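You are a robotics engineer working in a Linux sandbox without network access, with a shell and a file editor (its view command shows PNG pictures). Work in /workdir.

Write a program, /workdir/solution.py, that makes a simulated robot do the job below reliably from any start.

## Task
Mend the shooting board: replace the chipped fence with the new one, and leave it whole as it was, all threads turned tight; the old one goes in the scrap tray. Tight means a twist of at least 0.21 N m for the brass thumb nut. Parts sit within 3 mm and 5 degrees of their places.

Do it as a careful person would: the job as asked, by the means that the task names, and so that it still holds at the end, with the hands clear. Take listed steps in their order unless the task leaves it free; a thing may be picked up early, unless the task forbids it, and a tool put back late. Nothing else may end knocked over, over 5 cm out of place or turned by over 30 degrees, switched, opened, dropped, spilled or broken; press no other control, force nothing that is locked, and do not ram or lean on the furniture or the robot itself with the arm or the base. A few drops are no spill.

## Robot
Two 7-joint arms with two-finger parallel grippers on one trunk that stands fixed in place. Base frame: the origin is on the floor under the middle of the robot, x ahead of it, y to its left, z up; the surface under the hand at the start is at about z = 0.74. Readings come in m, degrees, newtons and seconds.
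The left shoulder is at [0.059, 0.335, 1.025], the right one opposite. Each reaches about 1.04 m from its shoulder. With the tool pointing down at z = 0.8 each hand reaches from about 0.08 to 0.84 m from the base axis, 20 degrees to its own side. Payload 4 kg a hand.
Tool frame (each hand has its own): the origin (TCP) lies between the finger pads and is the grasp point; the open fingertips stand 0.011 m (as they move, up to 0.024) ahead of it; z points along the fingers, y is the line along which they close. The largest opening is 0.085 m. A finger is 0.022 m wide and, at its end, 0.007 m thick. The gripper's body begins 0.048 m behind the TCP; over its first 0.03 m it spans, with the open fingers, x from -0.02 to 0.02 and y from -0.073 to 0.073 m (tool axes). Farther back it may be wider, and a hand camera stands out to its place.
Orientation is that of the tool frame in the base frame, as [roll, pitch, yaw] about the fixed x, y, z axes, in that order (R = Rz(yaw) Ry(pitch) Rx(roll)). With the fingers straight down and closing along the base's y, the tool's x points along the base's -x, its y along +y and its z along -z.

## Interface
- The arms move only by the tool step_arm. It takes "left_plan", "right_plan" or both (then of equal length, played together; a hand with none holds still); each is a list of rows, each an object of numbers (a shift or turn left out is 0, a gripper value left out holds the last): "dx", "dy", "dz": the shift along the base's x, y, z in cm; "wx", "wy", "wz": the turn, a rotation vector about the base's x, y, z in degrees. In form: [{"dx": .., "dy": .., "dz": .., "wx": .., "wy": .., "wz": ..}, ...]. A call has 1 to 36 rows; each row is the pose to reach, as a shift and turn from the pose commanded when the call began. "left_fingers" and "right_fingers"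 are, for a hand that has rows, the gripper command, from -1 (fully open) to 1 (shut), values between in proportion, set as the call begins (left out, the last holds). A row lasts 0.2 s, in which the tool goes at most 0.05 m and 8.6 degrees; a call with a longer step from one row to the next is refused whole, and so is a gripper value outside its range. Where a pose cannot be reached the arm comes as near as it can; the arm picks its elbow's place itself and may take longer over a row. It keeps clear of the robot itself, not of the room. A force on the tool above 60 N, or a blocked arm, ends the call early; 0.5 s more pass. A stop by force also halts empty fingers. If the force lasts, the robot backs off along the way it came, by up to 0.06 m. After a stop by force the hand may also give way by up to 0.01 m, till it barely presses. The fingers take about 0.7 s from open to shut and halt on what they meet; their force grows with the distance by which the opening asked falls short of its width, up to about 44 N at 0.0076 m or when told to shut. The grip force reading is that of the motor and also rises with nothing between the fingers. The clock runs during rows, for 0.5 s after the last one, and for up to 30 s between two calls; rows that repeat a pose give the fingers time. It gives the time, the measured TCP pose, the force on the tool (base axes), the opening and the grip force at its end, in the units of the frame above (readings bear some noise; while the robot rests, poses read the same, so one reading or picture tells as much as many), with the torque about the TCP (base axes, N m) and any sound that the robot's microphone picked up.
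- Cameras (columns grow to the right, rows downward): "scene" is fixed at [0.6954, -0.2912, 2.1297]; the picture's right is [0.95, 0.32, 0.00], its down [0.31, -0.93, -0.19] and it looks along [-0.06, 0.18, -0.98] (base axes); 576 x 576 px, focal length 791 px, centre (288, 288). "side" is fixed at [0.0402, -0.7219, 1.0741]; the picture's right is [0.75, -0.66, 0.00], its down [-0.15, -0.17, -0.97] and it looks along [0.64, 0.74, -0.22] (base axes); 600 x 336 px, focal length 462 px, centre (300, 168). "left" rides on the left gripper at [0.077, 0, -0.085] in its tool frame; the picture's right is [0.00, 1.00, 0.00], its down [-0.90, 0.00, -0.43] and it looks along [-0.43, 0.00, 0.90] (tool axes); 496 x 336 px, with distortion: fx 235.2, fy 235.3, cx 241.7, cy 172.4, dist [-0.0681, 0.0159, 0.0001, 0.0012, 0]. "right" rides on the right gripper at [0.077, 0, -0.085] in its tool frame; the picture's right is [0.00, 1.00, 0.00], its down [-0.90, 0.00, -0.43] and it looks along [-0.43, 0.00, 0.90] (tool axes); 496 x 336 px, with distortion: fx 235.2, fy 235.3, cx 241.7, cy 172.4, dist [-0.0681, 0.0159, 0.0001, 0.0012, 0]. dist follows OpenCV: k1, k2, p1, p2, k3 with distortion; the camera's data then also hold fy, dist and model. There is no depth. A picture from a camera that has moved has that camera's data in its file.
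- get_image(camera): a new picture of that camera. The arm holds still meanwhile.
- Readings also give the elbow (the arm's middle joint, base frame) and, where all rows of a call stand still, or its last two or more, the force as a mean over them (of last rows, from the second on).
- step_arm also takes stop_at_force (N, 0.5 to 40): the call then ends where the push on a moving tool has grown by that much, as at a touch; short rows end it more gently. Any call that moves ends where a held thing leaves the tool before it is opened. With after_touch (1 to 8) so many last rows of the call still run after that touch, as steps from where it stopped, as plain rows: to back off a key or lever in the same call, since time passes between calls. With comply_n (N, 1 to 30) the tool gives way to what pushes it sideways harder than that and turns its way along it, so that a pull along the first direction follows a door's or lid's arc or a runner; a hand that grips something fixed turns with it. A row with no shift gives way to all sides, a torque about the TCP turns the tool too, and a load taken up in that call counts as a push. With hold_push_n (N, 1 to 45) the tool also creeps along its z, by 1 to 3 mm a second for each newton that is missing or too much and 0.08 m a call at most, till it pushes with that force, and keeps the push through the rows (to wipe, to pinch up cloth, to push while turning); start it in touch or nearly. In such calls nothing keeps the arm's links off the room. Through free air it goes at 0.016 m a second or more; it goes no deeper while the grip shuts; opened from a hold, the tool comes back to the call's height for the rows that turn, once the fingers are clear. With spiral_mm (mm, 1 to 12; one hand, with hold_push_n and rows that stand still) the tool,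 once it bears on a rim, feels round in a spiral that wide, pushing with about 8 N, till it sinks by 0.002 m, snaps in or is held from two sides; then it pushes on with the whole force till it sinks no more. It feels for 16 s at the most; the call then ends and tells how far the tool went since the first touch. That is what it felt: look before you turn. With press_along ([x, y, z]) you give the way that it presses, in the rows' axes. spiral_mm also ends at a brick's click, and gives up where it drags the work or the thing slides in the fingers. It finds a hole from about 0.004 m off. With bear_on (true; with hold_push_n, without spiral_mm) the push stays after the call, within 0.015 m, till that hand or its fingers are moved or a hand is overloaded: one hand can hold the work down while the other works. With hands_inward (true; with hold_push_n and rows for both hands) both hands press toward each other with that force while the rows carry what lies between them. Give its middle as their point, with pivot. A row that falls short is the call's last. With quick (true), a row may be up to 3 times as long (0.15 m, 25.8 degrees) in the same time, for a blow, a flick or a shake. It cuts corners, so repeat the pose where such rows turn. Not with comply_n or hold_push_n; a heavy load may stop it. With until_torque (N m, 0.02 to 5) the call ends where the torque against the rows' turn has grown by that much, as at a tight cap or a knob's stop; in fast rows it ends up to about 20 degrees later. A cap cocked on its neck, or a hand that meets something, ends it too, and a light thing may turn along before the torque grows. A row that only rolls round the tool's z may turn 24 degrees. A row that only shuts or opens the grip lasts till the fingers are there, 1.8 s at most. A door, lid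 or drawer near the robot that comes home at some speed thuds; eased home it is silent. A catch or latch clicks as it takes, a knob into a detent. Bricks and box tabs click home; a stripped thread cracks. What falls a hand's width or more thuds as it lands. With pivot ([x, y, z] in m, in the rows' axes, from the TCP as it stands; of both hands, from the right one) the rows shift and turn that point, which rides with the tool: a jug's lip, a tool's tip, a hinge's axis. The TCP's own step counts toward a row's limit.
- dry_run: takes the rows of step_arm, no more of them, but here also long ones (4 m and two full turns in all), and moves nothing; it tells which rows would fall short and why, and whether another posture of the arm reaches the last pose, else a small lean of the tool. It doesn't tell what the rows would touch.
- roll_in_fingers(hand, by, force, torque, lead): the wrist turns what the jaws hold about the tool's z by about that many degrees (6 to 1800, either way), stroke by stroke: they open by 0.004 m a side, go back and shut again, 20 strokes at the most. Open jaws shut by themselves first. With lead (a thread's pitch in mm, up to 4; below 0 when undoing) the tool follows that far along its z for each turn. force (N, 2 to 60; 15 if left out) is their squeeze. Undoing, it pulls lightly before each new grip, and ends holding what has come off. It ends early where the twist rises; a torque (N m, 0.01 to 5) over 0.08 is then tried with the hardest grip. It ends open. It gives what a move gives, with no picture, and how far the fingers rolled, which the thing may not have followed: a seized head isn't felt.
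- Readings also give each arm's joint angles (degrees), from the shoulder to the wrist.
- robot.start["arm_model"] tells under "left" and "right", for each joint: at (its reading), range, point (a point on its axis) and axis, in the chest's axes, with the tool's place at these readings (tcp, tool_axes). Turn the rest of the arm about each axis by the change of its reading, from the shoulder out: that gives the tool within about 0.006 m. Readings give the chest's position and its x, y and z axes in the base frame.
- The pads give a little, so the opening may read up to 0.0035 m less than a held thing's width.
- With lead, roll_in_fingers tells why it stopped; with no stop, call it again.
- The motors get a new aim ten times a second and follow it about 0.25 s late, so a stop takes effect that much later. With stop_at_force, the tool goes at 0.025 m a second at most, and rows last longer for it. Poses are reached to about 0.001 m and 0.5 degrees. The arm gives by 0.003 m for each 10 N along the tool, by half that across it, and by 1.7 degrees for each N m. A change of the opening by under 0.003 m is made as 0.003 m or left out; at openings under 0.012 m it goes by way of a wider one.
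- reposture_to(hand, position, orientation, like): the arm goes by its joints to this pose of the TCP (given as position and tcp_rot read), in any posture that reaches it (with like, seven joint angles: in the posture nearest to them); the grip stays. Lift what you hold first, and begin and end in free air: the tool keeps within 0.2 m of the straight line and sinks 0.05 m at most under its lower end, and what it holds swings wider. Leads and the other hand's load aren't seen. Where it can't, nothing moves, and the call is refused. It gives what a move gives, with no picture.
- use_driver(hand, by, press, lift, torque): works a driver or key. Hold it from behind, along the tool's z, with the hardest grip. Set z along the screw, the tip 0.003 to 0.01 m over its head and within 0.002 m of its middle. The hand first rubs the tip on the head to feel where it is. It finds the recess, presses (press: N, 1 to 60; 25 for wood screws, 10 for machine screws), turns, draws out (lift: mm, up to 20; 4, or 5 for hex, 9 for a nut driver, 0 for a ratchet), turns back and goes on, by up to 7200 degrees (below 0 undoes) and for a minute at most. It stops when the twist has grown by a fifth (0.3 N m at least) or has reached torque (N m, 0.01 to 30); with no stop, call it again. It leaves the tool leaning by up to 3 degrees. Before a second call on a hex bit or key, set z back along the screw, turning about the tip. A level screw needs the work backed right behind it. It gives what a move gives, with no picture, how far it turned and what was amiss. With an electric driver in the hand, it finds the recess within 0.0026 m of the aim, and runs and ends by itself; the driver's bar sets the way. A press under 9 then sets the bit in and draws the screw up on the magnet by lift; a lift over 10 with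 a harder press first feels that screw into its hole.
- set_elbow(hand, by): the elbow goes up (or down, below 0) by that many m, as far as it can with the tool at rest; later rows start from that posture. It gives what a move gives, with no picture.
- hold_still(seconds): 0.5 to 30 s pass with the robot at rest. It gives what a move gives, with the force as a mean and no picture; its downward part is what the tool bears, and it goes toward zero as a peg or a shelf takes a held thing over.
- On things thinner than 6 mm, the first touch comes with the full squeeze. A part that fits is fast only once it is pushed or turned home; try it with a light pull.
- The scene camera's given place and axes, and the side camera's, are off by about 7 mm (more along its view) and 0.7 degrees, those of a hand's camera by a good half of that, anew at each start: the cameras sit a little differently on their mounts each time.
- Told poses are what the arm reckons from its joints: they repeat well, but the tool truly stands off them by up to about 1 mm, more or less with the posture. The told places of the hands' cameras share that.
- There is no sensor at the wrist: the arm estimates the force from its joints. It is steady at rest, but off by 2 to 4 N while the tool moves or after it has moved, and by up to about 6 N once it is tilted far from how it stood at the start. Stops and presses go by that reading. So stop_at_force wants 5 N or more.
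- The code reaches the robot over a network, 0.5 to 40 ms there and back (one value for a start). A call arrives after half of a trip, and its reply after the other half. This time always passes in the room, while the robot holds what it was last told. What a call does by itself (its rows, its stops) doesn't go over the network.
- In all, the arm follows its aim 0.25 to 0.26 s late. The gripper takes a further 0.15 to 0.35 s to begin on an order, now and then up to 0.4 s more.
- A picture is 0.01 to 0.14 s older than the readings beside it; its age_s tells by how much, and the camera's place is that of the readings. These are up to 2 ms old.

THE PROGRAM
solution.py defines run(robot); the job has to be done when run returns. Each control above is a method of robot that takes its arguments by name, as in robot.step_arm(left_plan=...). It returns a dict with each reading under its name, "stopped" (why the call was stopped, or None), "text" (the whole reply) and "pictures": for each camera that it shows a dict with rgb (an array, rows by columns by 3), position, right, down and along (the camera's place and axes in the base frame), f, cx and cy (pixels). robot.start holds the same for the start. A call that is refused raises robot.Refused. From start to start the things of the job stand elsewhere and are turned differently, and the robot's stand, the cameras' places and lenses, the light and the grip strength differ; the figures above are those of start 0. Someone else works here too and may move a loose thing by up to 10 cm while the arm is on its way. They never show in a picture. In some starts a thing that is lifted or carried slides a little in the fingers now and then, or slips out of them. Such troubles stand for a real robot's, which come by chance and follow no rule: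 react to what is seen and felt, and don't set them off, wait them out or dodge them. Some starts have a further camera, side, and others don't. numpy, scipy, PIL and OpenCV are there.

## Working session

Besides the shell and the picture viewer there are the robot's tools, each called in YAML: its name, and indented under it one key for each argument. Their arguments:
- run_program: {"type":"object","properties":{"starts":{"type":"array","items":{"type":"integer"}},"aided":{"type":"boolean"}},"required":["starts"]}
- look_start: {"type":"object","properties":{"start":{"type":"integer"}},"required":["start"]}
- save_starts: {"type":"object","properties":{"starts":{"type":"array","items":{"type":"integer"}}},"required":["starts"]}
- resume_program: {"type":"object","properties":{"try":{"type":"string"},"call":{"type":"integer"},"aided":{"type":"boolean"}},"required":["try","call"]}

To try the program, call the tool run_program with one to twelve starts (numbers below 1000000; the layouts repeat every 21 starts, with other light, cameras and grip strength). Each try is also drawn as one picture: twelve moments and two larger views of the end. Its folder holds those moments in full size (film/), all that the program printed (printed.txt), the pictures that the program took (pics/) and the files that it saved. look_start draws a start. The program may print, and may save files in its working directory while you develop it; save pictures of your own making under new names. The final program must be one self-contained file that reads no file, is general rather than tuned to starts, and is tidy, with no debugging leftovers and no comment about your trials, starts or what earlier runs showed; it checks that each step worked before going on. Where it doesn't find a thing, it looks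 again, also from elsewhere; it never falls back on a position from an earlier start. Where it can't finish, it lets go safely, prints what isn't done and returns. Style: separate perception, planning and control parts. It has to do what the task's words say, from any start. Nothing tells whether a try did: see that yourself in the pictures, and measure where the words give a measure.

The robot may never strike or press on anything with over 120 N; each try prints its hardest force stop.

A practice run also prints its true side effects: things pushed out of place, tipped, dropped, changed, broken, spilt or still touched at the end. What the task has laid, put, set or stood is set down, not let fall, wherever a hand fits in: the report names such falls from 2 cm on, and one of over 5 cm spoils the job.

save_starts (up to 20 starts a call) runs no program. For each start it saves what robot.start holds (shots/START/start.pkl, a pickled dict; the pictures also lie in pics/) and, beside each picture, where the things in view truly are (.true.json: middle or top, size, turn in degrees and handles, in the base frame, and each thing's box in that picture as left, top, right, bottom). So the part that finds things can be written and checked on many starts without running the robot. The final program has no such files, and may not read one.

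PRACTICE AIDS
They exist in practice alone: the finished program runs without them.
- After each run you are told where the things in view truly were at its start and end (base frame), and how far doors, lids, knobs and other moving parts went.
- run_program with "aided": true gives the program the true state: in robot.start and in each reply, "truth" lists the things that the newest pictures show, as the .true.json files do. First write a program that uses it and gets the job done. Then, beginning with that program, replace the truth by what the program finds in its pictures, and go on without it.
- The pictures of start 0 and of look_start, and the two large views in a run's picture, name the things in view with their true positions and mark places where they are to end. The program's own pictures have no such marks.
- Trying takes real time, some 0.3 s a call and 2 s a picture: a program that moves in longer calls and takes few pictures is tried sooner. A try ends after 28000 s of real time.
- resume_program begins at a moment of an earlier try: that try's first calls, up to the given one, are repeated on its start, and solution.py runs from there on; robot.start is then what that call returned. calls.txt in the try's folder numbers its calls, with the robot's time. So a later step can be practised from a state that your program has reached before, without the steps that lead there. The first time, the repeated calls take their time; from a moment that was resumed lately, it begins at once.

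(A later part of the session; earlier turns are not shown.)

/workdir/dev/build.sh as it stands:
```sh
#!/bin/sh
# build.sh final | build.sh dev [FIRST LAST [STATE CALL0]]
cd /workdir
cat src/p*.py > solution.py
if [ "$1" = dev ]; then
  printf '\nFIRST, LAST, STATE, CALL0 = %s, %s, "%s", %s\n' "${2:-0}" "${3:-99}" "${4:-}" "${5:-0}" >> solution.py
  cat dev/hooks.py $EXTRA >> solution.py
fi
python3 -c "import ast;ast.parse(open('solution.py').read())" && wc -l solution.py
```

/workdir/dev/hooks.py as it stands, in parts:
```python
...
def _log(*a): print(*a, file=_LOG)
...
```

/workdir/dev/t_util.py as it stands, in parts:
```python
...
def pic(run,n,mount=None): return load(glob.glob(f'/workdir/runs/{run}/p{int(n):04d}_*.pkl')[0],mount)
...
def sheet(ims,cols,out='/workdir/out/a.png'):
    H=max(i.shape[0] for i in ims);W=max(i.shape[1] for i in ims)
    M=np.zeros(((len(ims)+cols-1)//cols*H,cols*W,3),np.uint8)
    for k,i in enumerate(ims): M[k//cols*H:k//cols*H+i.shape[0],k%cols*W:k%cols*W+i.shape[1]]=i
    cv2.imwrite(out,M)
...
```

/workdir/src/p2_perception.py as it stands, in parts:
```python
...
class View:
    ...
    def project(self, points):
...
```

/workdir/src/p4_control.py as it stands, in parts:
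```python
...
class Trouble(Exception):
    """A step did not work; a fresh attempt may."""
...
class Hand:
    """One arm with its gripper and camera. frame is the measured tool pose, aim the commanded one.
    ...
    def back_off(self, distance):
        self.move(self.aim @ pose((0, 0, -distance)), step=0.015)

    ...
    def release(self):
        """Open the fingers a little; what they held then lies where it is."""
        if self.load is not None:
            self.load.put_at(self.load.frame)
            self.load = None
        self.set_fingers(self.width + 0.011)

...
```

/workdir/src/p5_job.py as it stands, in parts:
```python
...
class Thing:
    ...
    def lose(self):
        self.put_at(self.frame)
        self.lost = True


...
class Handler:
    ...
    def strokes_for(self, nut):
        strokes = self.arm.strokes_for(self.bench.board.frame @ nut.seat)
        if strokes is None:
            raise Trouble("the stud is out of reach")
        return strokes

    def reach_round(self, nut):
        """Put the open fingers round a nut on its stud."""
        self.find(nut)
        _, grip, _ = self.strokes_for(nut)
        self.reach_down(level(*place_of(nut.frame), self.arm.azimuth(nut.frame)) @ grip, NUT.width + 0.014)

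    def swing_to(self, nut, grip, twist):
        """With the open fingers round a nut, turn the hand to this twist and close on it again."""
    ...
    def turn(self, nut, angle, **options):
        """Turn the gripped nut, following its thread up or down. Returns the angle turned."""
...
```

View /workdir/out/a.png

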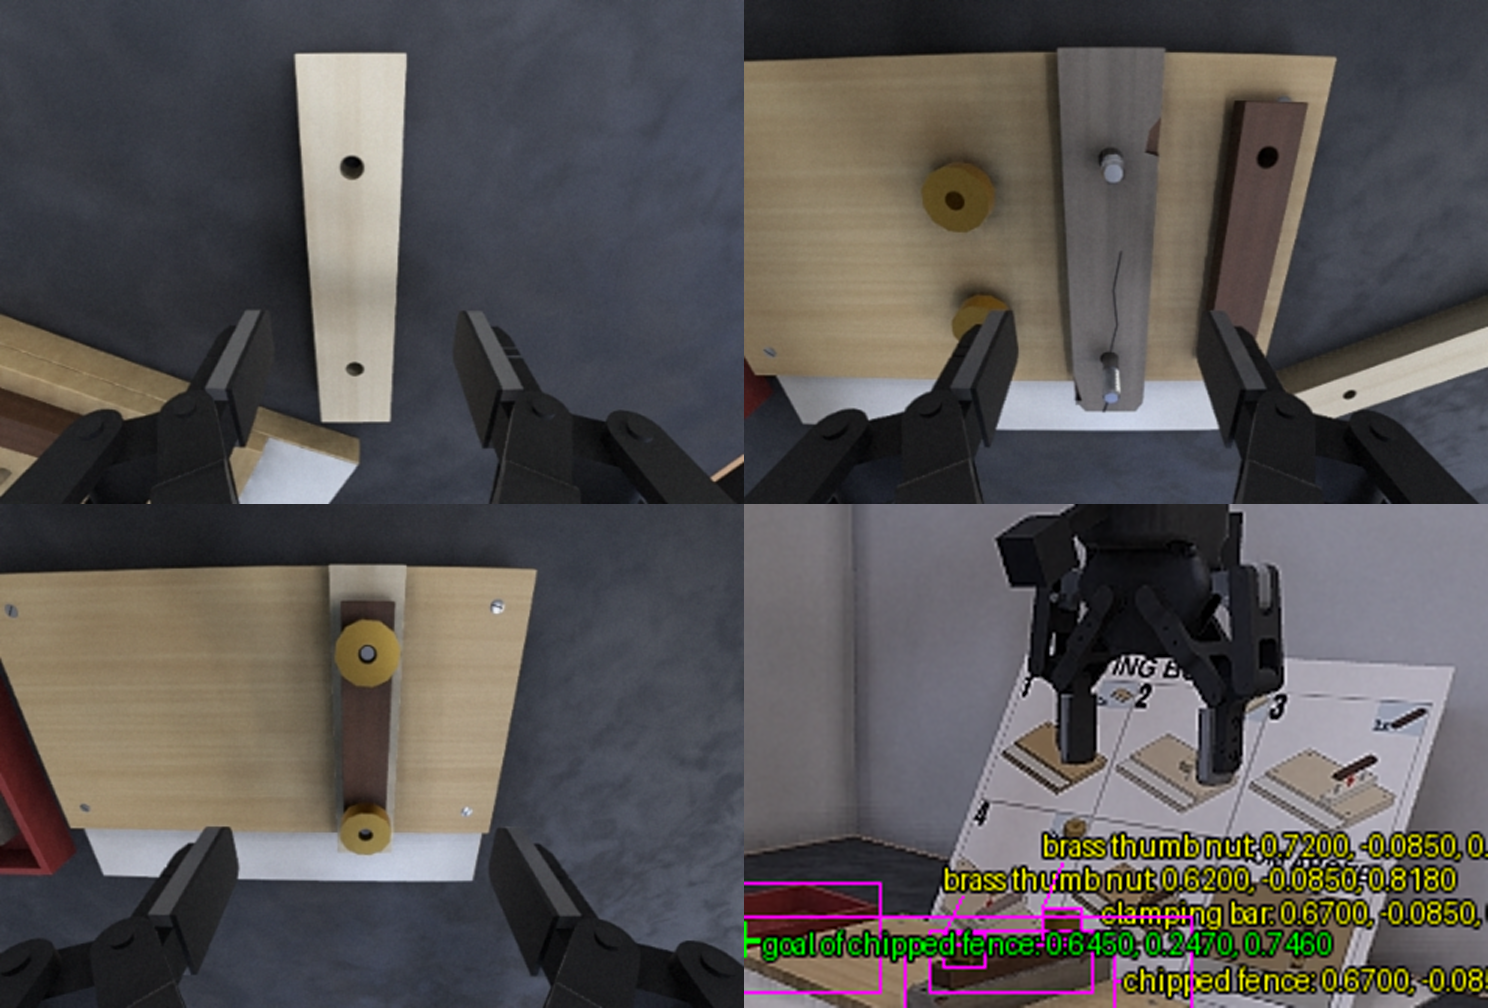

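```bash
cd /workdir && for s in 21 22 23 24 25 26 27 28 29 30 31 33; do echo $s $(grep "grip<swing_to" runs/022_start$s/log.txt | tail -1 | grep -o " o[0-9./]*") $(grep "==== check" runs/022_start$s/log.txt | grep -o "call [0-9]*") "| $(grep -B4 "==== screw on and tighten the near\|==== check" runs/022_start$s/log.txt | grep "turn<\|release<" | grep -o "Tz[-0-9.]*" | tr '\n' ' ')"; done
cat > dev/x_break.py <<'EOF'

def special(job):
    R = job.right; h = R.hand
    for nut in job.bench.nuts:
        R.reach_round(nut)
        _, grip, swing = R.strokes_for(nut)
        R.swing_to(nut, grip, -20)
        base = [h.torque[2]]; T = []
        for k in range(22):
            R.turn(nut, 2 if k < 12 else 4); T.append(round(float(h.torque[2]), 2))
        h.release(); base.append(h.torque[2])
        print('base', base, 'undo', T)
        h.back_off(0.05)
EOF
```

```text
21 o29.6/32 call 512 | Tz0.38 Tz0.21 Tz-0.12 Tz0.48 Tz0.51 Tz0.08 
22 o29.6/32 call 431 | Tz0.61 Tz0.71 Tz0.06 Tz0.3 Tz0.71 Tz0.18 
23 o29.5/42 call 441 | Tz0.56 Tz0.44 Tz0.06 Tz0.75 Tz0.7 Tz0.11 
24 o29.6/45 call 578 | Tz0.51 Tz0.44 Tz-0.05 Tz0.39 Tz0.56 Tz-0.02 
25 o28.8/39 call 437 | Tz0.09 Tz0.29 Tz-0.11 Tz0.35 Tz0.57 Tz-0.17 
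26 o28.8/40 call 448 | Tz0.3 Tz0.21 Tz-0.15 Tz0.38 Tz0.28 Tz-0.1 
27 o29.6/42 call 514 | Tz0.56 Tz0.64 Tz0.17 Tz0.46 Tz0.57 Tz0.07 
28 o29.3/40 call 443 | Tz0.32 Tz0.38 Tz-0.04 Tz0.58 Tz0.63 Tz0.06 
29 o29.6/38 call 452 | Tz0.29 Tz0.55 Tz-0.03 Tz0.36 Tz0.43 Tz0.06 
30 o29.6/36 call 496 | Tz0.55 Tz0.43 Tz0.01 Tz0.44 Tz0.42 Tz0.01 
31 o28.8/35 call 543 | Tz0.53 Tz0.34 Tz-0.16 Tz0.39 Tz0.32 Tz-0.16 
33 o29.3/41 call 477 | Tz0.46 Tz0.74 Tz0.21 Tz0.28 Tz0.44 Tz0.07 
```

```bash
cd /workdir && EXTRA=dev/x_break.py dev/build.sh dev 0 99 /workdir/runs/022_start21/state0512.pkl 512
```

```text
1764 solution.py
```

resume_program:
  try: "022_start21"
  call: 512
  aided: true

```text
start 21: the program ran to its end; ended at 985 s after 60 calls; force stops 0; side effects: none; picture: runs/023_start21/film.png
truly, at the start (base frame, m): new fence middle [0.644, -0.346, 0.752], turned -10.0 degrees; clamping bar middle [0.67, -0.085, 0.803], turned -90.0 degrees; brass thumb nut middle [0.62, -0.085, 0.818], turned -90.0 degrees; brass thumb nut middle [0.72, -0.085, 0.818], turned -90.0 degrees; chipped fence middle [0.67, -0.085, 0.784], turned -90.0 degrees; scrap tray top [0.645, 0.247, 0.746], turned -90.0 degrees; scrap tray middle [0.645, 0.247, 0.756], turned -90.0 degrees; shooting board middle [0.64, -0.015, 0.781], turned -90.0 degrees
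truly, at the end (base frame, m): new fence middle [0.67, -0.085, 0.784], turned -90.0 degrees; clamping bar middle [0.671, -0.085, 0.803], turned -90.0 degrees; brass thumb nut middle [0.62, -0.085, 0.819], turned 79.0 degrees; brass thumb nut middle [0.72, -0.085, 0.818], turned 77.0 degrees; chipped fence middle [0.645, 0.247, 0.758], turned -90.0 degrees; scrap tray top [0.645, 0.247, 0.746], turned -90.0 degrees; shooting board middle [0.64, -0.015, 0.781], turned -90.0 degrees; shooting board leaflet middle [0.905, -0.043, 0.873], turned -85.0 degrees; scrap tray middle [0.645, 0.247, 0.756], turned -90.0 degrees
base [np.float64(-0.14), np.float64(-0.1)] undo [-0.27, -0.3, -0.46, -0.2, -0.14, -0.22, -0.12, -0.16, -0.11, -0.12, -0.09, -0.05, -0.09, -0.04, -0.11, -0.13, -0.09, -0.02, -0.02, -0.02, 0.02, -0.13]
base [np.float64(-0.08), np.float64(-0.11)] undo [-0.6, -0.57, -0.57, -0.36, -0.36, -0.29, -0.38, -0.37, -0.37, -0.33, -0.17, -0.18, -0.56, -0.57, -0.45, -0.48, -0.45, -0.28, -0.28, -0.27, -0.22, -0.1]
sim 985.3 calls 572 real 886
```

```bash
cd /workdir && cat > dev/x_inject.py <<'EOF'

import zlib
_INJ = {}
_f2 = Hand.follow
def _inject(self, path, opening=None, **o):
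    R = self.robot
    if 'rng' not in _INJ: _INJ['rng'] = np.random.default_rng(zlib.crc32(R.start['pictures']['scene']['rgb'].tobytes()))
    rng = _INJ['rng']
    who = [f.name for f in traceback.extract_stack()[-2:-5:-1]]
    if self.load is not None and (who[0] == 'travel' and len(path) > 3 and rng.random() < 0.42 or who[:2] == ['move', 'lift'] and rng.random() < 0.08) and _INJ.get(id(self.load), 0) < 3:
        _INJ[id(self.load)] = _INJ.get(id(self.load), 0) + 1
        k = int(rng.integers(1, len(path))) if len(path) > 1 else 1
        load = self.load
        if k > 1 and not _f2(self, path[:k - 1], **o): return False
        _log('#### injected drop of', load.kind.name, who)
        self.load = None
        _f2(self, path[k - 1:k + 2], self.width + 0.02)
        load.lose()
        raise Trouble('INJECTED ' + load.kind.name)
    return _f2(self, path, opening, **o)
Hand.follow = _inject
EOF
EXTRA=dev/x_inject.py dev/build.sh dev 0 99
```

```text
1772 solution.py
```

run_program:
  starts: [34,35,36,37,38,39,40,41,42,45,46,52]
  aided: true

```text
start 34: the program ran to its end; ended at 390 s after 168 calls; force stops 0; side effects: none; picture: runs/024_start34/film.png
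truly, at the start (base frame, m): new fence middle [0.597, -0.207, 0.752], turned 91.0 degrees; clamping bar middle [0.67, -0.035, 0.803], turned -90.0 degrees; brass thumb nut middle [0.62, -0.035, 0.818], turned -90.0 degrees; brass thumb nut middle [0.72, -0.035, 0.818], turned -90.0 degrees; chipped fence middle [0.67, -0.035, 0.784], turned -90.0 degrees; scrap tray top [0.645, 0.297, 0.746], turned -90.0 degrees; shooting board middle [0.64, 0.035, 0.781], turned -90.0 degrees; scrap tray middle [0.645, 0.297, 0.756], turned -90.0 degrees
truly, at the end (base frame, m): new fence middle [0.597, -0.207, 0.752], turned 91.0 degrees; clamping bar middle [0.67, -0.035, 0.803], turned -90.0 degrees; brass thumb nut middle [0.629, 0.035, 0.78], turned 38.0 degrees; brass thumb nut middle [0.718, 0.01, 0.78], turned 41.0 degrees; chipped fence middle [0.67, -0.035, 0.784], turned -90.0 degrees; scrap tray top [0.645, 0.297, 0.746], turned -90.0 degrees; scrap tray middle [0.645, 0.297, 0.756], turned -90.0 degrees
Trouble: INJECTED thumb nut.
Trouble: the right hand did not get to where it was sent.
Trouble: the right hand did not get to where it was sent.
Trouble: the right hand did not get to where it was sent.
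Trouble: the right hand did not get to where it was sent.
Trouble: the right hand did not get to where it was sent.
Trouble: the right hand did not get to where it was sent.
Trouble: the right hand did not get to where it was sent.
Not done: take off the far nut; take off the clamping bar; take off the chipped fence; lay the chipped fence in the scrap tray; fit the new fence; fit the clamping bar; screw on and tighten the far nut; screw on and tighten the near nut; check the mended board.
sim 389.9 calls 168 real 353

start 35: the program ran to its end; ended at 560 s after 305 calls; force stops 0; side effects: none; picture: runs/024_start35/film.png
truly, at the start (base frame, m): new fence middle [0.567, -0.385, 0.752], turned -170.0 degrees; clamping bar middle [0.72, -0.135, 0.803], turned -90.0 degrees; brass thumb nut middle [0.67, -0.135, 0.818], turned -90.0 degrees; brass thumb nut middle [0.77, -0.135, 0.818], turned -90.0 degrees; chipped fence middle [0.72, -0.135, 0.784], turned -90.0 degrees; scrap tray top [0.695, 0.197, 0.746], turned -90.0 degrees; scrap tray middle [0.695, 0.197, 0.756], turned -90.0 degrees; shooting board middle [0.69, -0.065, 0.781], turned -90.0 degrees
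truly, at the end (base frame, m): new fence middle [0.567, -0.385, 0.752], turned -170.0 degrees; clamping bar middle [0.719, -0.276, 0.747], turned -89.0 degrees; brass thumb nut middle [0.68, -0.067, 0.78], turned 38.0 degrees; brass thumb nut middle [0.664, -0.196, 0.78], turned -61.0 degrees; chipped fence middle [0.703, 0.115, 0.759], turned 159.0 degrees; scrap tray top [0.695, 0.198, 0.746], turned -90.0 degrees; scrap tray middle [0.695, 0.198, 0.756], turned -90.0 degrees
Trouble: INJECTED thumb nut.
Trouble: the right hand did not get to where it was sent.
Trouble: the right hand did not get to where it was sent.
Trouble: INJECTED clamping bar.
Trouble: INJECTED chipped fence.
Trouble: there is no getting at the chipped fence.
Trouble: there is no getting at the chipped fence.
Trouble: there is no getting at the chipped fence.
Trouble: there is no getting at the chipped fence.
Trouble: there is no getting at the chipped fence.
Trouble: there is no getting at the chipped fence.
Trouble: there is no getting at the chipped fence.
Not done: lay the chipped fence in the scrap tray; fit the new fence; fit the clamping bar; screw on and tighten the far nut; screw on and tighten the near nut; check the mended board.
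sim 559.5 calls 305 real 498

start 36: the program ran to its end; ended at 1033 s after 596 calls; force stops 0; side effects: none; picture: runs/024_start36/film.png
truly, at the start (base frame, m): new fence middle [0.575, -0.281, 0.752], turned -33.0 degrees; clamping bar middle [0.62, -0.035, 0.803], turned -90.0 degrees; brass thumb nut middle [0.57, -0.035, 0.818], turned -90.0 degrees; brass thumb nut middle [0.67, -0.035, 0.818], turned -90.0 degrees; chipped fence middle [0.62, -0.035, 0.784], turned -90.0 degrees; scrap tray top [0.595, 0.297, 0.746], turned -90.0 degrees; shooting board middle [0.59, 0.035, 0.781], turned -90.0 degrees; scrap tray middle [0.595, 0.297, 0.756], turned -90.0 degrees
truly, at the end (base frame, m): new fence middle [0.619, -0.036, 0.784], turned 90.0 degrees; clamping bar middle [0.619, -0.036, 0.803], turned -91.0 degrees; brass thumb nut middle [0.569, -0.036, 0.818], turned 5.0 degrees; brass thumb nut middle [0.669, -0.036, 0.818], turned -8.0 degrees; chipped fence middle [0.596, 0.296, 0.758], turned -90.0 degrees; scrap tray top [0.595, 0.297, 0.746], turned -90.0 degrees; scrap tray middle [0.595, 0.297, 0.756], turned -90.0 degrees
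Trouble: INJECTED thumb nut.
Trouble: INJECTED clamping bar.
Trouble: INJECTED new fence.
Trouble: INJECTED new fence.
Trouble: INJECTED new fence.
Trouble: INJECTED clamping bar.
Trouble: INJECTED thumb nut.
Trouble: INJECTED thumb nut.
Trouble: INJECTED thumb nut.
The board is mended.
sim 1032.7 calls 596 real 996

start 37: the program ran to its end; ended at 1076 s after 655 calls; force stops 0; side effects: none; picture: runs/024_start37/film.png
truly, at the start (base frame, m): new fence middle [0.723, -0.474, 0.752], turned 140.0 degrees; clamping bar middle [0.72, -0.185, 0.803], turned -90.0 degrees; brass thumb nut middle [0.67, -0.185, 0.818], turned -90.0 degrees; brass thumb nut middle [0.77, -0.185, 0.818], turned -90.0 degrees; chipped fence middle [0.72, -0.185, 0.784], turned -90.0 degrees; scrap tray top [0.695, 0.147, 0.746], turned -90.0 degrees; scrap tray middle [0.695, 0.147, 0.756], turned -90.0 degrees; shooting board middle [0.69, -0.115, 0.781], turned -90.0 degrees
truly, at the end (base frame, m): new fence middle [0.72, -0.186, 0.784], turned 90.0 degrees; clamping bar middle [0.72, -0.185, 0.803], turned -90.0 degrees; brass thumb nut middle [0.583, -0.121, 0.769], turned 41.0 degrees; brass thumb nut middle [0.77, -0.186, 0.818], turned -106.0 degrees; chipped fence middle [0.695, 0.147, 0.758], turned -90.0 degrees; scrap tray top [0.695, 0.147, 0.746], turned -90.0 degrees
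Trouble: INJECTED thumb nut.
Trouble: the thumb nut left the fingers.
Trouble: INJECTED clamping bar.
Trouble: INJECTED clamping bar.
Trouble: INJECTED chipped fence.
Trouble: INJECTED chipped fence.
Trouble: INJECTED chipped fence.
Trouble: INJECTED new fence.
Trouble: INJECTED new fence.
Trouble: INJECTED clamping bar.
Trouble: INJECTED thumb nut.
Trouble: INJECTED thumb nut.
Trouble: INJECTED thumb nut.
Trouble: the right hand did not get to where it was sent.
Trouble: the right hand did not get to where it was sent.
Trouble: the right hand did not get to where it was sent.
Trouble: the right hand did not get to where it was sent.
Trouble: the right hand did not get to where it was sent.
Trouble: the thumb nut left the fingers.
Not done: screw on and tighten the near nut; check the mended board.
sim 1076.5 calls 655 real 980

start 38: the program ran to its end; ended at 29 s after 20 calls; force stops 0; side effects: none; picture: runs/024_start38/film.png
truly, at the start (base frame, m): new fence middle [0.671, -0.325, 0.752], turned 111.0 degrees; clamping bar middle [0.67, -0.135, 0.803], turned -90.0 degrees; brass thumb nut middle [0.62, -0.135, 0.818], turned -90.0 degrees; brass thumb nut middle [0.72, -0.135, 0.818], turned -90.0 degrees; chipped fence middle [0.67, -0.135, 0.784], turned -90.0 degrees; scrap tray top [0.645, 0.197, 0.746], turned -90.0 degrees; scrap tray middle [0.645, 0.197, 0.756], turned -90.0 degrees; shooting board middle [0.64, -0.065, 0.781], turned -90.0 degrees
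truly, at the end (base frame, m): new fence middle [0.671, -0.325, 0.752], turned 111.0 degrees; clamping bar middle [0.67, -0.135, 0.803], turned -90.0 degrees; brass thumb nut middle [0.62, -0.135, 0.818], turned -90.0 degrees; brass thumb nut middle [0.72, -0.135, 0.818], turned -90.0 degrees; chipped fence middle [0.67, -0.135, 0.784], turned -90.0 degrees; scrap tray top [0.645, 0.197, 0.746], turned -90.0 degrees; scrap tray middle [0.645, 0.197, 0.756], turned -90.0 degrees
Trouble: the right hand did not get to where it was sent.
Trouble: the right hand did not get to where it was sent.
Trouble: the right hand did not get to where it was sent.
Trouble: the right hand did not get to where it was sent.
Trouble: the right hand did not get to where it was sent.
Trouble: the right hand did not get to where it was sent.
Trouble: the right hand did not get to where it was sent.
Trouble: the right hand did not get to where it was sent.
Not done: find the board, the scrap tray and the new fence; take off the near nut; take off the far nut; take off the clamping bar; take off the chipped fence; lay the chipped fence in the scrap tray; fit the new fence; fit the clamping bar; screw on and tighten the far nut; screw on and tighten the near nut; check the mended board.
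sim 28.6 calls 20 real 18

start 39: the program ran to its end; ended at 880 s after 481 calls; force stops 0; side effects: none; picture: runs/024_start39/film.png
truly, at the start (base frame, m): new fence middle [0.575, -0.316, 0.752], turned 35.0 degrees; clamping bar middle [0.62, -0.085, 0.803], turned -90.0 degrees; brass thumb nut middle [0.57, -0.085, 0.818], turned -90.0 degrees; brass thumb nut middle [0.67, -0.085, 0.818], turned -90.0 degrees; chipped fence middle [0.62, -0.085, 0.784], turned -90.0 degrees; scrap tray top [0.595, 0.247, 0.746], turned -90.0 degrees; shooting board middle [0.59, -0.015, 0.781], turned -90.0 degrees; scrap tray middle [0.595, 0.247, 0.756], turned -90.0 degrees
truly, at the end (base frame, m): new fence middle [0.62, -0.086, 0.784], turned 90.0 degrees; clamping bar middle [0.619, -0.085, 0.803], turned -90.0 degrees; brass thumb nut middle [0.569, -0.086, 0.818], turned 0.0 degrees; brass thumb nut middle [0.669, -0.086, 0.818], turned 14.0 degrees; chipped fence middle [0.595, 0.248, 0.758], turned -90.0 degrees; scrap tray top [0.595, 0.247, 0.746], turned -90.0 degrees; scrap tray middle [0.595, 0.247, 0.756], turned -90.0 degrees
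Trouble: INJECTED thumb nut.
Trouble: INJECTED clamping bar.
Trouble: INJECTED new fence.
Trouble: INJECTED clamping bar.
The board is mended.
sim 880.4 calls 481 real 908

start 40: the program ran to its end; ended at 826 s after 441 calls; force stops 0; side effects: none; picture: runs/024_start40/film.png
truly, at the start (base frame, m): new fence middle [0.469, -0.213, 0.752], turned 76.0 degrees; clamping bar middle [0.62, -0.035, 0.803], turned -90.0 degrees; brass thumb nut middle [0.57, -0.035, 0.818], turned -90.0 degrees; brass thumb nut middle [0.67, -0.035, 0.818], turned -90.0 degrees; chipped fence middle [0.62, -0.035, 0.784], turned -90.0 degrees; scrap tray top [0.595, 0.297, 0.746], turned -90.0 degrees; scrap tray middle [0.595, 0.297, 0.756], turned -90.0 degrees; shooting board middle [0.59, 0.035, 0.781], turned -90.0 degrees; shooting board leaflet middle [0.857, 0.105, 0.873], turned -90.0 degrees
truly, at the end (base frame, m): new fence middle [0.62, -0.035, 0.784], turned 90.0 degrees; clamping bar middle [0.62, -0.035, 0.803], turned -90.0 degrees; brass thumb nut middle [0.57, -0.035, 0.818], turned 6.0 degrees; brass thumb nut middle [0.67, -0.035, 0.818], turned 16.0 degrees; chipped fence middle [0.595, 0.297, 0.758], turned -90.0 degrees; scrap tray top [0.595, 0.297, 0.746], turned -90.0 degrees; scrap tray middle [0.595, 0.297, 0.756], turned -90.0 degrees
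The board is mended.
sim 826.3 calls 441 real 828

start 41: the program ran to its end; ended at 976 s after 561 calls; force stops 0; side effects: none; picture: runs/024_start41/film.png
truly, at the start (base frame, m): new fence middle [0.748, -0.388, 0.752], turned -145.0 degrees; clamping bar middle [0.72, -0.135, 0.803], turned -90.0 degrees; brass thumb nut middle [0.67, -0.135, 0.818], turned -90.0 degrees; brass thumb nut middle [0.77, -0.135, 0.818], turned -90.0 degrees; chipped fence middle [0.72, -0.135, 0.784], turned -90.0 degrees; scrap tray top [0.695, 0.197, 0.746], turned -90.0 degrees; scrap tray middle [0.695, 0.197, 0.756], turned -90.0 degrees; shooting board middle [0.69, -0.065, 0.781], turned -90.0 degrees
truly, at the end (base frame, m): new fence middle [0.719, -0.135, 0.784], turned -90.0 degrees; clamping bar middle [0.72, -0.135, 0.803], turned -91.0 degrees; brass thumb nut middle [0.67, -0.135, 0.818], turned 11.0 degrees; brass thumb nut middle [0.77, -0.135, 0.818], turned -44.0 degrees; chipped fence middle [0.695, 0.198, 0.758], turned -90.0 degrees; scrap tray top [0.695, 0.197, 0.746], turned -90.0 degrees; scrap tray middle [0.695, 0.197, 0.756], turned -90.0 degrees
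Trouble: the new fence left the fingers.
Trouble: INJECTED new fence.
The board is mended.
sim 975.9 calls 561 real 943

start 42: the program ran to its end; ended at 1026 s after 573 calls; force stops 0; side effects: none; picture: runs/024_start42/film.png
truly, at the start (base frame, m): new fence middle [0.644, -0.346, 0.752], turned -10.0 degrees; clamping bar middle [0.67, -0.085, 0.803], turned -90.0 degrees; brass thumb nut middle [0.62, -0.085, 0.818], turned -90.0 degrees; brass thumb nut middle [0.72, -0.085, 0.818], turned -90.0 degrees; chipped fence middle [0.67, -0.085, 0.784], turned -90.0 degrees; scrap tray top [0.645, 0.247, 0.746], turned -90.0 degrees; shooting board middle [0.64, -0.015, 0.781], turned -90.0 degrees; scrap tray middle [0.645, 0.247, 0.756], turned -90.0 degrees
truly, at the end (base frame, m): new fence middle [0.67, -0.085, 0.784], turned -90.0 degrees; clamping bar middle [0.671, -0.085, 0.803], turned -90.0 degrees; brass thumb nut middle [0.62, -0.085, 0.818], turned 19.0 degrees; brass thumb nut middle [0.72, -0.085, 0.818], turned -109.0 degrees; chipped fence middle [0.647, 0.227, 0.758], turned -86.0 degrees; scrap tray top [0.645, 0.247, 0.746], turned -90.0 degrees; scrap tray middle [0.645, 0.247, 0.756], turned -90.0 degrees
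Trouble: INJECTED clamping bar.
Trouble: INJECTED chipped fence.
Trouble: INJECTED chipped fence.
Trouble: INJECTED chipped fence.
Trouble: the clamping bar left the fingers.
Trouble: INJECTED clamping bar.
Trouble: INJECTED clamping bar.
Trouble: INJECTED thumb nut.
The board is mended.
sim 1026.2 calls 573 real 1023

start 45: the program ran to its end; ended at 506 s after 252 calls; force stops 0; side effects: none; picture: runs/024_start45/film.png
truly, at the start (base frame, m): new fence middle [0.747, -0.285, 0.752], turned -112.0 degrees; clamping bar middle [0.72, -0.085, 0.803], turned -90.0 degrees; brass thumb nut middle [0.67, -0.085, 0.818], turned -90.0 degrees; brass thumb nut middle [0.77, -0.085, 0.818], turned -90.0 degrees; chipped fence middle [0.72, -0.085, 0.784], turned -90.0 degrees; scrap tray top [0.695, 0.247, 0.746], turned -90.0 degrees; shooting board middle [0.69, -0.015, 0.781], turned -90.0 degrees; scrap tray middle [0.695, 0.247, 0.756], turned -90.0 degrees
truly, at the end (base frame, m): new fence middle [0.747, -0.285, 0.752], turned -112.0 degrees; clamping bar middle [0.57, -0.226, 0.747], turned -90.0 degrees; brass thumb nut middle [0.65, -0.149, 0.78], turned 25.0 degrees; brass thumb nut middle [0.751, -0.014, 0.78], turned 9.0 degrees; chipped fence middle [0.72, -0.086, 0.784], turned -90.0 degrees; scrap tray top [0.695, 0.247, 0.746], turned -90.0 degrees; scrap tray middle [0.695, 0.247, 0.756], turned -90.0 degrees
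Trouble: INJECTED thumb nut.
Trouble: INJECTED thumb nut.
Trouble: INJECTED chipped fence.
Trouble: there is no getting at the chipped fence.
Trouble: there is no getting at the chipped fence.
Trouble: there is no getting at the chipped fence.
Trouble: there is no getting at the chipped fence.
Trouble: there is no getting at the chipped fence.
Trouble: there is no getting at the chipped fence.
Trouble: there is no getting at the chipped fence.
Not done: take off the chipped fence; lay the chipped fence in the scrap tray; fit the new fence; fit the clamping bar; screw on and tighten the far nut; screw on and tighten the near nut; check the mended board.
sim 506.0 calls 252 real 466

start 46: the program ran to its end; ended at 869 s after 471 calls; force stops 0; side effects: none; picture: runs/024_start46/film.png
truly, at the start (base frame, m): new fence middle [0.457, -0.234, 0.752], turned -60.0 degrees; clamping bar middle [0.62, -0.035, 0.803], turned -90.0 degrees; brass thumb nut middle [0.57, -0.035, 0.818], turned -90.0 degrees; brass thumb nut middle [0.67, -0.035, 0.818], turned -90.0 degrees; chipped fence middle [0.62, -0.035, 0.784], turned -90.0 degrees; scrap tray top [0.595, 0.297, 0.746], turned -90.0 degrees; scrap tray middle [0.595, 0.297, 0.756], turned -90.0 degrees; shooting board middle [0.59, 0.035, 0.781], turned -90.0 degrees
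truly, at the end (base frame, m): new fence middle [0.62, -0.035, 0.784], turned -90.0 degrees; clamping bar middle [0.621, -0.035, 0.803], turned -90.0 degrees; brass thumb nut middle [0.57, -0.035, 0.818], turned 5.0 degrees; brass thumb nut middle [0.67, -0.035, 0.818], turned -25.0 degrees; chipped fence middle [0.595, 0.296, 0.758], turned -90.0 degrees; scrap tray top [0.595, 0.297, 0.746], turned -90.0 degrees; scrap tray middle [0.595, 0.297, 0.756], turned -90.0 degrees
Trouble: the thumb nut left the fingers.
Trouble: INJECTED thumb nut.
Trouble: INJECTED chipped fence.
Trouble: INJECTED thumb nut.
The board is mended.
sim 868.9 calls 471 real 876

start 52: the program ran to its end; ended at 1075 s after 626 calls; force stops 0; side effects: none; picture: runs/024_start52/film.png
truly, at the start (base frame, m): new fence middle [0.568, -0.2, 0.752], turned 71.0 degrees; clamping bar middle [0.67, 0.015, 0.803], turned -90.0 degrees; brass thumb nut middle [0.62, 0.015, 0.818], turned -90.0 degrees; brass thumb nut middle [0.72, 0.015, 0.818], turned -90.0 degrees; chipped fence middle [0.67, 0.015, 0.784], turned -90.0 degrees; scrap tray top [0.645, 0.347, 0.746], turned -90.0 degrees; scrap tray middle [0.645, 0.347, 0.756], turned -90.0 degrees; shooting board middle [0.64, 0.085, 0.781], turned -90.0 degrees
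truly, at the end (base frame, m): new fence middle [0.67, 0.014, 0.784], turned 90.0 degrees; clamping bar middle [0.669, 0.015, 0.803], turned -90.0 degrees; brass thumb nut middle [0.619, 0.015, 0.818], turned -10.0 degrees; brass thumb nut middle [0.719, 0.014, 0.818], turned -20.0 degrees; chipped fence middle [0.645, 0.345, 0.758], turned -90.0 degrees; scrap tray top [0.645, 0.347, 0.746], turned -90.0 degrees; scrap tray middle [0.645, 0.347, 0.756], turned -90.0 degrees
Trouble: INJECTED thumb nut.
Trouble: INJECTED chipped fence.
Trouble: INJECTED new fence.
Trouble: the fingers did not close on the new fence.
Trouble: INJECTED new fence.
Trouble: INJECTED new fence.
The board is mended.
sim 1075.0 calls 626 real 1033
```

```bash
cd /workdir && cut -c1-230 runs/024_start38/log.txt | head -12; echo; for s in 34 35 37; do echo "--- $s"; grep -B3 "did not get to" runs/024_start$s/log.txt | grep -v "^--\|====\|!!!!\|PIC\|fit \|discover" | cut -c1-230 | head -7; done
```

```text
==== find the board, the scrap tray and the new fence at call 0 t=0 real=0
   1 5s l _inject<travel<park n24 p[379.8,335.4,1036.7] h-0 e[-0.2,0.0,0.7,-0.1,-0.1,-0.0] F[-1.1,1.0,0.2] Tz0.16 o85.3/0 q[-3,2,-2,105,0,71,1]  
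   2 12s r _inject<travel<_overviews n27 p[513.6,-49.9,1084.3] h0 e[0.4,0.1,-0.2,0.3,0.1,0.0] F[-1.4,-1.4,-1.3] Tz0.02 o85.3/0 q[175,-26,113,86,47,71,-68]  
   3 PIC right new[671,-325,752]/111/0 bar[670,-135,803]/-90/0 nut[620,-135,818]/-90/0 nut[720,-135,818]/-90/0 chi[670,-135,784]/-90/0 board[640,-65,781]/-90/0 tray[645,197,756]/-90/0
       discover shooting board s0.90 c0.95/0.02 m[640.1,-64.9,755.6] y-0.3 t0 0.9s
   4 13s r _inject<travel<calibrate n14 p[522.8,-48.2,1065.5] h-8 e[0.3,-0.1,0.4,0.1,-0.1,-0.2] F[0.1,-0.3,-0.9] Tz0.05 o85.3/0 q[175,-45,90,83,68,93,-86]  
!!!! FellShort('the right hand did not get to where it was sent')
==== find the board, the scrap tray and the new fence at call 4 t=13 real=8
   5 14s l _inject<travel<park n2 p[379.9,335.2,1035.3] h-0 e[-0.1,-0.2,-0.7,-0.1,-0.1,-0.1] F[-1.6,1.2,-0.7] Tz0.09 o85.3/0 q[-3,3,-2,105,0,71,1]  
   6 15s r _inject<travel<calibrate n13 p[523.9,-49.0,1064.6] h-9 e[1.0,-1.0,0.3,-0.1,-0.2,-0.5] F[0.2,-0.3,-0.5] Tz0.12 o85.3/0 q[175,-45,90,83,68,93,-87]  
!!!! FellShort('the right hand did not get to where it was sent')
==== find the board, the scrap tray and the new fence at call 6 t=15 real=10

--- 34
 148 353s r _inject<travel<reach_down n22 p[709.4,6.2,860.1] h2 e[-1.2,-0.4,-0.8,0.1,-0.0,0.1] F[-0.3,-0.9,0.1] Tz-0.01 o48.3/0 q[29,77,81,2,-80,100,-25]  
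 151 358s r _inject<travel<reach_down n22 p[708.5,5.0,860.3] h-1 e[-1.7,-1.3,-0.6,0.1,-0.1,-0.2] F[-0.8,-1.5,0.0] Tz0.13 o48.3/0 q[29,77,79,2,-78,100,-27]  
 154 364s r _inject<travel<reach_down n23 p[706.6,4.1,859.9] h-5 e[0.0,0.0,0.0,0.0,0.0,0.0] F[-0.2,-1.6,-0.7] Tz0.03 o48.3/0 q[29,77,82,2,-82,100,-31]  
 157 369s r _inject<travel<reach_down n22 p[710.1,6.2,860.1] h2 e[-0.7,-0.3,-0.8,0.2,-0.2,0.0] F[-0.9,-0.5,-0.4] Tz0.04 o48.3/0 q[29,77,85,2,-84,100,-25]  
 160 374s r _inject<travel<reach_down n22 p[708.3,5.5,860.1] h-1 e[-2.1,-0.8,-0.8,0.2,-0.3,-0.2] F[-0.6,-0.7,-0.7] Tz0.06 o48.3/0 q[29,77,84,2,-82,100,-27]  
 163 379s r _inject<travel<reach_down n22 p[707.7,5.4,859.7] h-4 e[0.0,0.0,0.0,0.0,0.0,0.0] F[-0.5,-1.5,-1.3] Tz0.02 o48.3/0 q[29,77,84,2,-83,100,-31]  
 166 385s r _inject<travel<reach_down n22 p[708.5,4.6,860.9] h-1 e[-2.2,-1.4,0.0,0.3,-0.2,-0.2] F[-0.7,-0.7,-0.7] Tz-0.07 o48.3/0 q[29,77,85,2,-84,100,-27]  
--- 35
 174 394s r _inject<travel<find n22 p[675.3,-234.2,868.6] h-48 e[0.0,0.0,0.0,0.0,0.0,0.0] F[-2.1,1.7,2.0] Tz-0.2 o55.3/0 q[-2,82,-55,2,28,117,-54]  
 175 396s r _inject<travel<find n12 p[676.8,-224.9,871.0] h-44 e[-2.4,0.7,-0.1,-0.2,-0.4,0.0] F[-0.8,0.5,0.0] Tz-0.09 o52.4/0 q[0,81,-50,2,27,117,-51]  
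--- 37
 615 999s r _inject<travel<reach_down n18 p[728.5,-137.9,863.7] h46 e[-1.0,-0.9,-0.1,0.4,-0.3,0.3] F[-1.6,-0.8,0.4] Tz-0.03 o47.6/0 q[16,78,-46,3,48,103,27]  
 618 1004s r _inject<travel<reach_down n18 p[725.5,-137.0,862.5] h56 e[0.0,0.0,0.0,0.0,0.0,0.0] F[0.1,-1.2,0.0] Tz0.09 o47.6/0 q[17,78,-46,2,50,104,37]  
 621 1009s r _inject<travel<reach_down n18 p[727.2,-137.3,863.1] h46 e[-1.9,-0.6,-0.6,-0.0,-0.1,-0.1] F[-1.0,-0.6,1.3] Tz0.04 o47.6/0 q[16,78,-43,2,45,104,27]  
 624 1014s r _inject<travel<reach_down n18 p[725.7,-138.6,862.3] h52 e[0.0,0.0,0.0,0.0,0.0,0.0] F[-2.9,-0.9,1.2] Tz0.22 o47.6/0 q[17,78,-41,2,44,105,34]  
 627 1019s r _inject<travel<reach_down n18 p[726.6,-136.9,863.7] h49 e[-2.7,-0.3,0.0,0.3,-0.3,0.1] F[-1.3,-2.5,-1.3] Tz-0.05 o47.6/0 q[17,78,-38,2,41,104,31]  
```

```bash
cd /workdir && python3 - <<'EOF'
import pickle,numpy as np
for s in range(40):
    st=pickle.load(open(f'shots/{s}/start.pkl','rb'))
    print(s,np.round(st['right_position'],2),np.round(st['right_tcp_rot'])[2],np.round(st['right_joint angles']).astype(int),'|',np.round(st['left_position'],2),np.round(st['left_joint angles']).astype(int)) if s<21 or s==38 else None
EOF
echo; for d in runs/02[124]_*; do grep -m3 -E "^ +[0-9]+ [0-9]+s r " $d/log.txt | grep -o "q\[[^]]*\]" | tr '\n' ' '; echo; done | sort -t[ -k2 -n | awk 'NR<=3 || NR>30'
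```

```text
0 [ 0.55 -0.3   0.99] -180.0 [-29  40 -60  80  35  79 149] | [0.51 0.19 1.03] [-11  30 -47  79  22  81 144]
1 [ 0.47 -0.27  1.05] 180.0 [-37  34 -79  86  34  87 139] | [0.53 0.13 1.01] [  2  33 -37  73  20  80 142]
2 [ 0.52 -0.36  1.  ] -180.0 [  30   28   51   88  -22   75 -156] | [0.45 0.09 1.08] [ 17  22 -22  75   8  84 142]
3 [ 0.47 -0.28  1.08] 180.0 [-40  32 -79  84  31  89 143] | [0.45 0.11 1.07] [ 14  20 -23  78   8  83 143]
4 [ 0.51 -0.19  1.03] -180.0 [-12  30 -48  80  22  80 144] | [0.44 0.14 1.06] [  9  18 -25  85   8  79 146]
5 [ 0.43 -0.17  1.06] -180.0 [-10  18 -46  88  13  80 144] | [0.49 0.23 1.03] [ -7  22 -28  85  11  76 157]
6 [ 0.46 -0.29  1.03] -180.0 [-43  38 -86  92  38  86 135] | [0.44 0.12 1.09] [  8  20 -30  76  10  86 142]
7 [ 0.49 -0.23  0.99] 180.0 [-22  31 -55  90  26  73 143] | [0.44 0.14 1.06] [  5  18 -30  85   9  79 145]
8 [ 0.54 -0.33  1.  ] 180.0 [-35  39 -65  82  36  81 150] | [0.45 0.07 1.04] [ 23  24 -16  78   7  79 141]
9 [ 0.46 -0.29  1.09] -180.0 [-43  31 -80  84  30  90 144] | [0.53 0.1  1.02] [  9  34 -30  68  17  82 142]
10 [ 0.52 -0.17  1.  ] -180.0 [ -9  33 -47  80  24  77 141] | [0.41 0.21 1.09] [-33  19 -70  89  17  84 143]
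11 [ 0.46 -0.39  1.03] -180.0 [  36   20   60   96  -18   75 -152] | [0.45 0.09 1.07] [ 17  22 -22  76   8  84 142]
12 [ 0.46 -0.28  1.09] -180.0 [-40  29 -77  81  28  91 146] | [0.45 0.11 1.05] [  2  24 -42  82  16  79 136]
13 [ 0.41 -0.21  1.08] -180.0 [-32  21 -72  90  21  84 139] | [0.49 0.23 1.04] [ -5  22 -26  84  10  77 158]
14 [ 0.52 -0.26  1.03] 180.0 [-24  31 -55  81  25  81 150] | [0.45 0.09 1.06] [ 17  22 -22  78   8  82 141]
15 [ 0.48 -0.25  1.08] -180.0 [-30  28 -66  80  26  87 146] | [0.5  0.22 1.04] [ -5  22 -28  82  10  78 157]
16 [ 0.5  -0.42  1.06] -180.0 [  30   29   67   83  -26   86 -144] | [0.53 0.12 1.  ] [  5  34 -34  74  19  78 142]
17 [ 0.48 -0.25  1.06] -180.0 [-33  34 -76  83  33  88 139] | [0.45 0.07 1.03] [ 22  24 -17  80   7  77 141]
18 [ 0.5  -0.21  1.06] -180.0 [-17  28 -52  79  22  84 146] | [0.45 0.09 1.04] [ 14  23 -25  81  10  79 140]
19 [ 0.49 -0.23  1.05] -180.0 [-22  29 -58  82  25  82 144] | [0.48 0.25 1.02] [-33  36 -76  88  35  83 136]
20 [ 0.52 -0.35  1.  ] 180.0 [-41  39 -68  85  36  80 151] | [0.45 0.08 1.08] [ 19  22 -20  74   8  85 142]
38 [ 0.43 -0.33  1.07] 180.0 [121 -38  80  94  37  93 139] | [0.44 0.14 1.08] [  4  18 -31  82   9  83 145]

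q[18,19,-31,84,31,64,-57] q[21,44,-18,71,13,66,-116] q[-4,40,-45,92,31,61,-26] 
q[18,19,-31,84,31,64,-57] q[22,59,-15,40,13,82,-111] q[1,49,-39,70,31,70,-20] 
q[19,19,-30,84,30,64,-57] q[21,59,-15,40,13,82,-111] q[1,49,-39,70,30,70,-20] 
q[47,16,9,85,15,59,-44] q[28,54,18,49,-15,78,-98] q[13,41,-4,75,3,63,-1] 
q[47,16,9,85,15,59,-44] q[40,43,17,71,-13,66,-97] q[18,32,-7,92,5,55,-3] 
q[51,16,14,85,12,59,-42] q[35,49,25,62,-20,72,-94] q[17,36,0,85,0,58,1] 
q[56,16,21,85,10,58,-41] q[41,51,29,59,-23,74,-92] q[25,37,5,83,-4,59,4] 
q[58,16,24,85,8,58,-39] q[33,56,30,47,-25,80,-94] q[20,41,8,74,-6,64,5] 
q[175,-26,113,86,47,71,-68] q[175,-45,90,83,68,93,-86] q[175,-45,90,83,68,93,-87] 
```

```bash
cd /workdir && grep -A14 "injected drop of chipped" runs/024_start45/log.txt | sed 's/ q\[[^]]*\]//' | cut -c1-200; echo; grep -A16 "injected drop of chipped" runs/024_start35/log.txt | sed 's/ q\[[^]]*\]//' | cut -c1-200
```

```text
#### injected drop of chipped fence ['move', 'lift', 'take']
 232 475s r _inject<move<lift n3 p[714.2,-86.4,815.5] h-0 e[-0.1,0.0,0.0,-0.1,-0.2,-0.0] F[-0.5,0.8,0.7] Tz-0.17 o57.9/0  
!!!! Trouble('INJECTED chipped fence')
==== take off the chipped fence at call 232 t=475 real=430
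 233 477s r _inject<travel<_overviews n7 p[695.6,-95.3,965.5] h21 e[0.0,-0.2,-0.3,0.0,-0.4,0.1] F[-0.1,0.7,0.6] Tz-0.1 o85.1/0  
 234 PIC right new[747,-285,752]/-112/0 bar[570,-226,747]/-90/0 nut[650,-149,780]/25/0 nut[751,-14,780]/9/0 chi[720,-86,784]/-90/0 board[690,-15,781]/-90/0 tray[695,247,756]/-90/0
       discover chipped fence s1.00 c0.98/0.02 m[745.0,-286.1,752.7] y157.2 t1 0.8s
 235 481s r _inject<travel<find n10 p[744.6,-286.5,823.0] h-23 e[-0.4,-0.4,-0.7,-0.2,-0.0,-0.1] F[0.4,0.3,0.0] Tz-0.09 o64.0/0  
 236 PIC right new[747,-285,752]/-112/0 bar[570,-226,747]/-90/0 nut[650,-149,780]/25/0 nut[751,-14,780]/9/0 chi[720,-86,784]/-90/0 board[690,-15,781]/-90/0 tray[695,247,756]/-90/0
       fit see_lying chipped fence s1.00 c0.61/0.00 m[746.5,-285.8,752.5] y157.3 t0 d[1.5,0.2,-0.2,-0.0,0.1,0.1]
       discover chipped fence s1.00 c0.60/0.00 m[746.5,-285.9,752.5] y157.3 t0 1.3s
 237 483s r _inject<travel<find n2 p[746.3,-285.2,823.6] h-23 e[-0.2,0.6,0.1,0.1,0.3,-0.1] F[-0.2,0.9,0.9] Tz-0.12 o64.0/0  
 238 PIC right new[747,-285,752]/-112/0 bar[570,-226,747]/-90/0 nut[650,-149,780]/25/0 nut[751,-14,780]/9/0 chi[720,-86,784]/-90/0 board[690,-15,781]/-90/0 tray[695,247,756]/-90/0
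       fit see_lying chipped fence s1.00 c0.64/0.00 m[746.5,-285.8,752.5] y157.3 t0 d[-0.1,0.0,-0.1,0.0,0.1,0.0]
       discover chipped fence s1.00 c0.64/0.00 m[746.4,-285.9,752.4] y157.3 t0 1.7s

#### injected drop of chipped fence ['travel', 'carry_over', 'scrap']
 246 501s l _inject<travel<carry_over n3 p[698.0,158.8,833.8] h-0 e[-0.4,-0.3,0.0,-0.1,0.1,0.1] F[1.1,-0.5,0.4] Tz0.01 o58.0/0  
!!!! Trouble('INJECTED chipped fence')
==== lay the chipped fence in the scrap tray at call 246 t=501 real=445
 247 502s r _inject<travel<park n2 p[380.9,-334.5,1035.9] h-0 e[0.9,-0.3,-0.1,0.1,-0.0,-0.2] F[-1.3,0.4,-0.4] Tz0.0 o85.2/0  
 248 504s l _inject<travel<find n5 p[695.1,198.0,892.1] h-0 e[-0.1,0.8,0.1,-0.1,0.1,0.1] F[2.0,-1.1,0.7] Tz-0.06 o85.2/0  
 249 PIC left new[567,-385,752]/-170/0 bar[719,-276,747]/-89/0 nut[680,-67,780]/38/0 nut[664,-196,780]/-61/0 chi[703,115,759]/159/90 tray[695,198,756]/-90/0 board[690,-65,781]/-90/0
       fit see_lying scrap tray s0.95 c0.91/0.02 m[695.0,197.7,754.6] y-0.4 t0 d[-0.3,0.5,-1.4,0.1,0.0,-0.1]
 250 505s l _inject<travel<_overviews n4 p[699.9,157.9,967.9] h-16 e[0.0,-0.4,0.4,0.0,-0.3,-0.2] F[-0.1,-0.7,-0.3] Tz-0.01 o85.2/0  
 251 PIC left new[567,-385,752]/-170/0 bar[719,-276,747]/-89/0 nut[680,-67,780]/38/0 nut[664,-196,780]/-61/0 chi[703,115,759]/159/90 tray[695,198,756]/-90/0 board[690,-65,781]/-90/0
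       discover chipped fence s0.75 c0.93/0.13 m[700.2,115.4,784.4] y-1.1 t89 1.7s
 252 508s l _inject<travel<find n5 p[700.4,115.0,855.1] h-1 e[0.2,-0.4,-0.3,0.1,0.2,0.2] F[-0.1,-0.1,1.2] Tz-0.03 o64.0/0  
 253 PIC left new[567,-385,752]/-170/0 bar[719,-276,747]/-89/0 nut[680,-67,780]/38/0 nut[664,-196,780]/-61/0 chi[703,115,759]/159/90 tray[695,198,756]/-90/0 board[690,-65,781]/-90/0
       fit see_lying chipped fence s0.50 c0.84/0.10 m[700.6,113.1,778.0] y-0.8 t91 d[0.5,-2.3,-6.4,0.0,-0.7,0.3]
       discover chipped fence s0.92 c0.85/0.12 m[725.1,113.3,776.7] y-0.7 t91 1.3s
 254 511s l _inject<travel<find n2 p[724.8,113.7,847.6] h-1 e[-0.3,0.4,-0.1,0.1,0.2,-0.3] F[-1.2,-2.3,-0.1] Tz0.0 o64.0/0  
 255 PIC left new[567,-385,752]/-170/0 bar[719,-276,747]/-89/0 nut[680,-67,780]/38/0 nut[664,-196,780]/-61/0 chi[703,115,759]/159/90 tray[695,198,756]/-90/0 board[690,-65,781]/-90/0
```

```bash
cd /workdir && python3 - <<'EOF'
exec(open('/workdir/dev/t_util.py').read())
ims=[]
for run,n in (('024_start45',234),('024_start45',236),('024_start35',251),('024_start35',253)):
    v=pic(run,n); ims.append(cv2.resize(v.rgb[...,::-1].astype(np.uint8),None,fx=1.3,fy=1.3))
    print(np.exp(v.table_tone).round(2))
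    if '45' in run:
        for p in ((0.747,-0.285,0.764),(0.72,-0.086,0.796),(0.66,0.05,0.772)):
            u=np.rint(v.project(np.array([p]))[0]).astype(int)
            if 0<=u[0]<496 and 0<=u[1]<336:
                c=v.rgb[u[1]-2:u[1]+3,u[0]-2:u[0]+3].reshape(-1,3).mean(0)+4; print(p,c.round(),(np.log([c.mean(),c[0]/c[1],c[1]/c[2]])-v.table_tone).round(2))
sheet(ims,2)
EOF
```

```text
[89.51  0.97  0.89]
(0.747, -0.285, 0.764) [253. 256. 246.] [1.03 0.02 0.16]
(0.72, -0.086, 0.796) [155. 151. 152.] [0.53 0.06 0.11]
(0.66, 0.05, 0.772) [211. 187. 152.] [0.72 0.16 0.33]
[68.65  0.97  0.89]
(0.747, -0.285, 0.764) [228. 218. 200.] [1.14 0.07 0.2 ]
(0.72, -0.086, 0.796) [44. 44. 48.] [-0.41  0.01  0.03]
[51.46  0.94  0.84]
[51.41  0.94  0.84]
```

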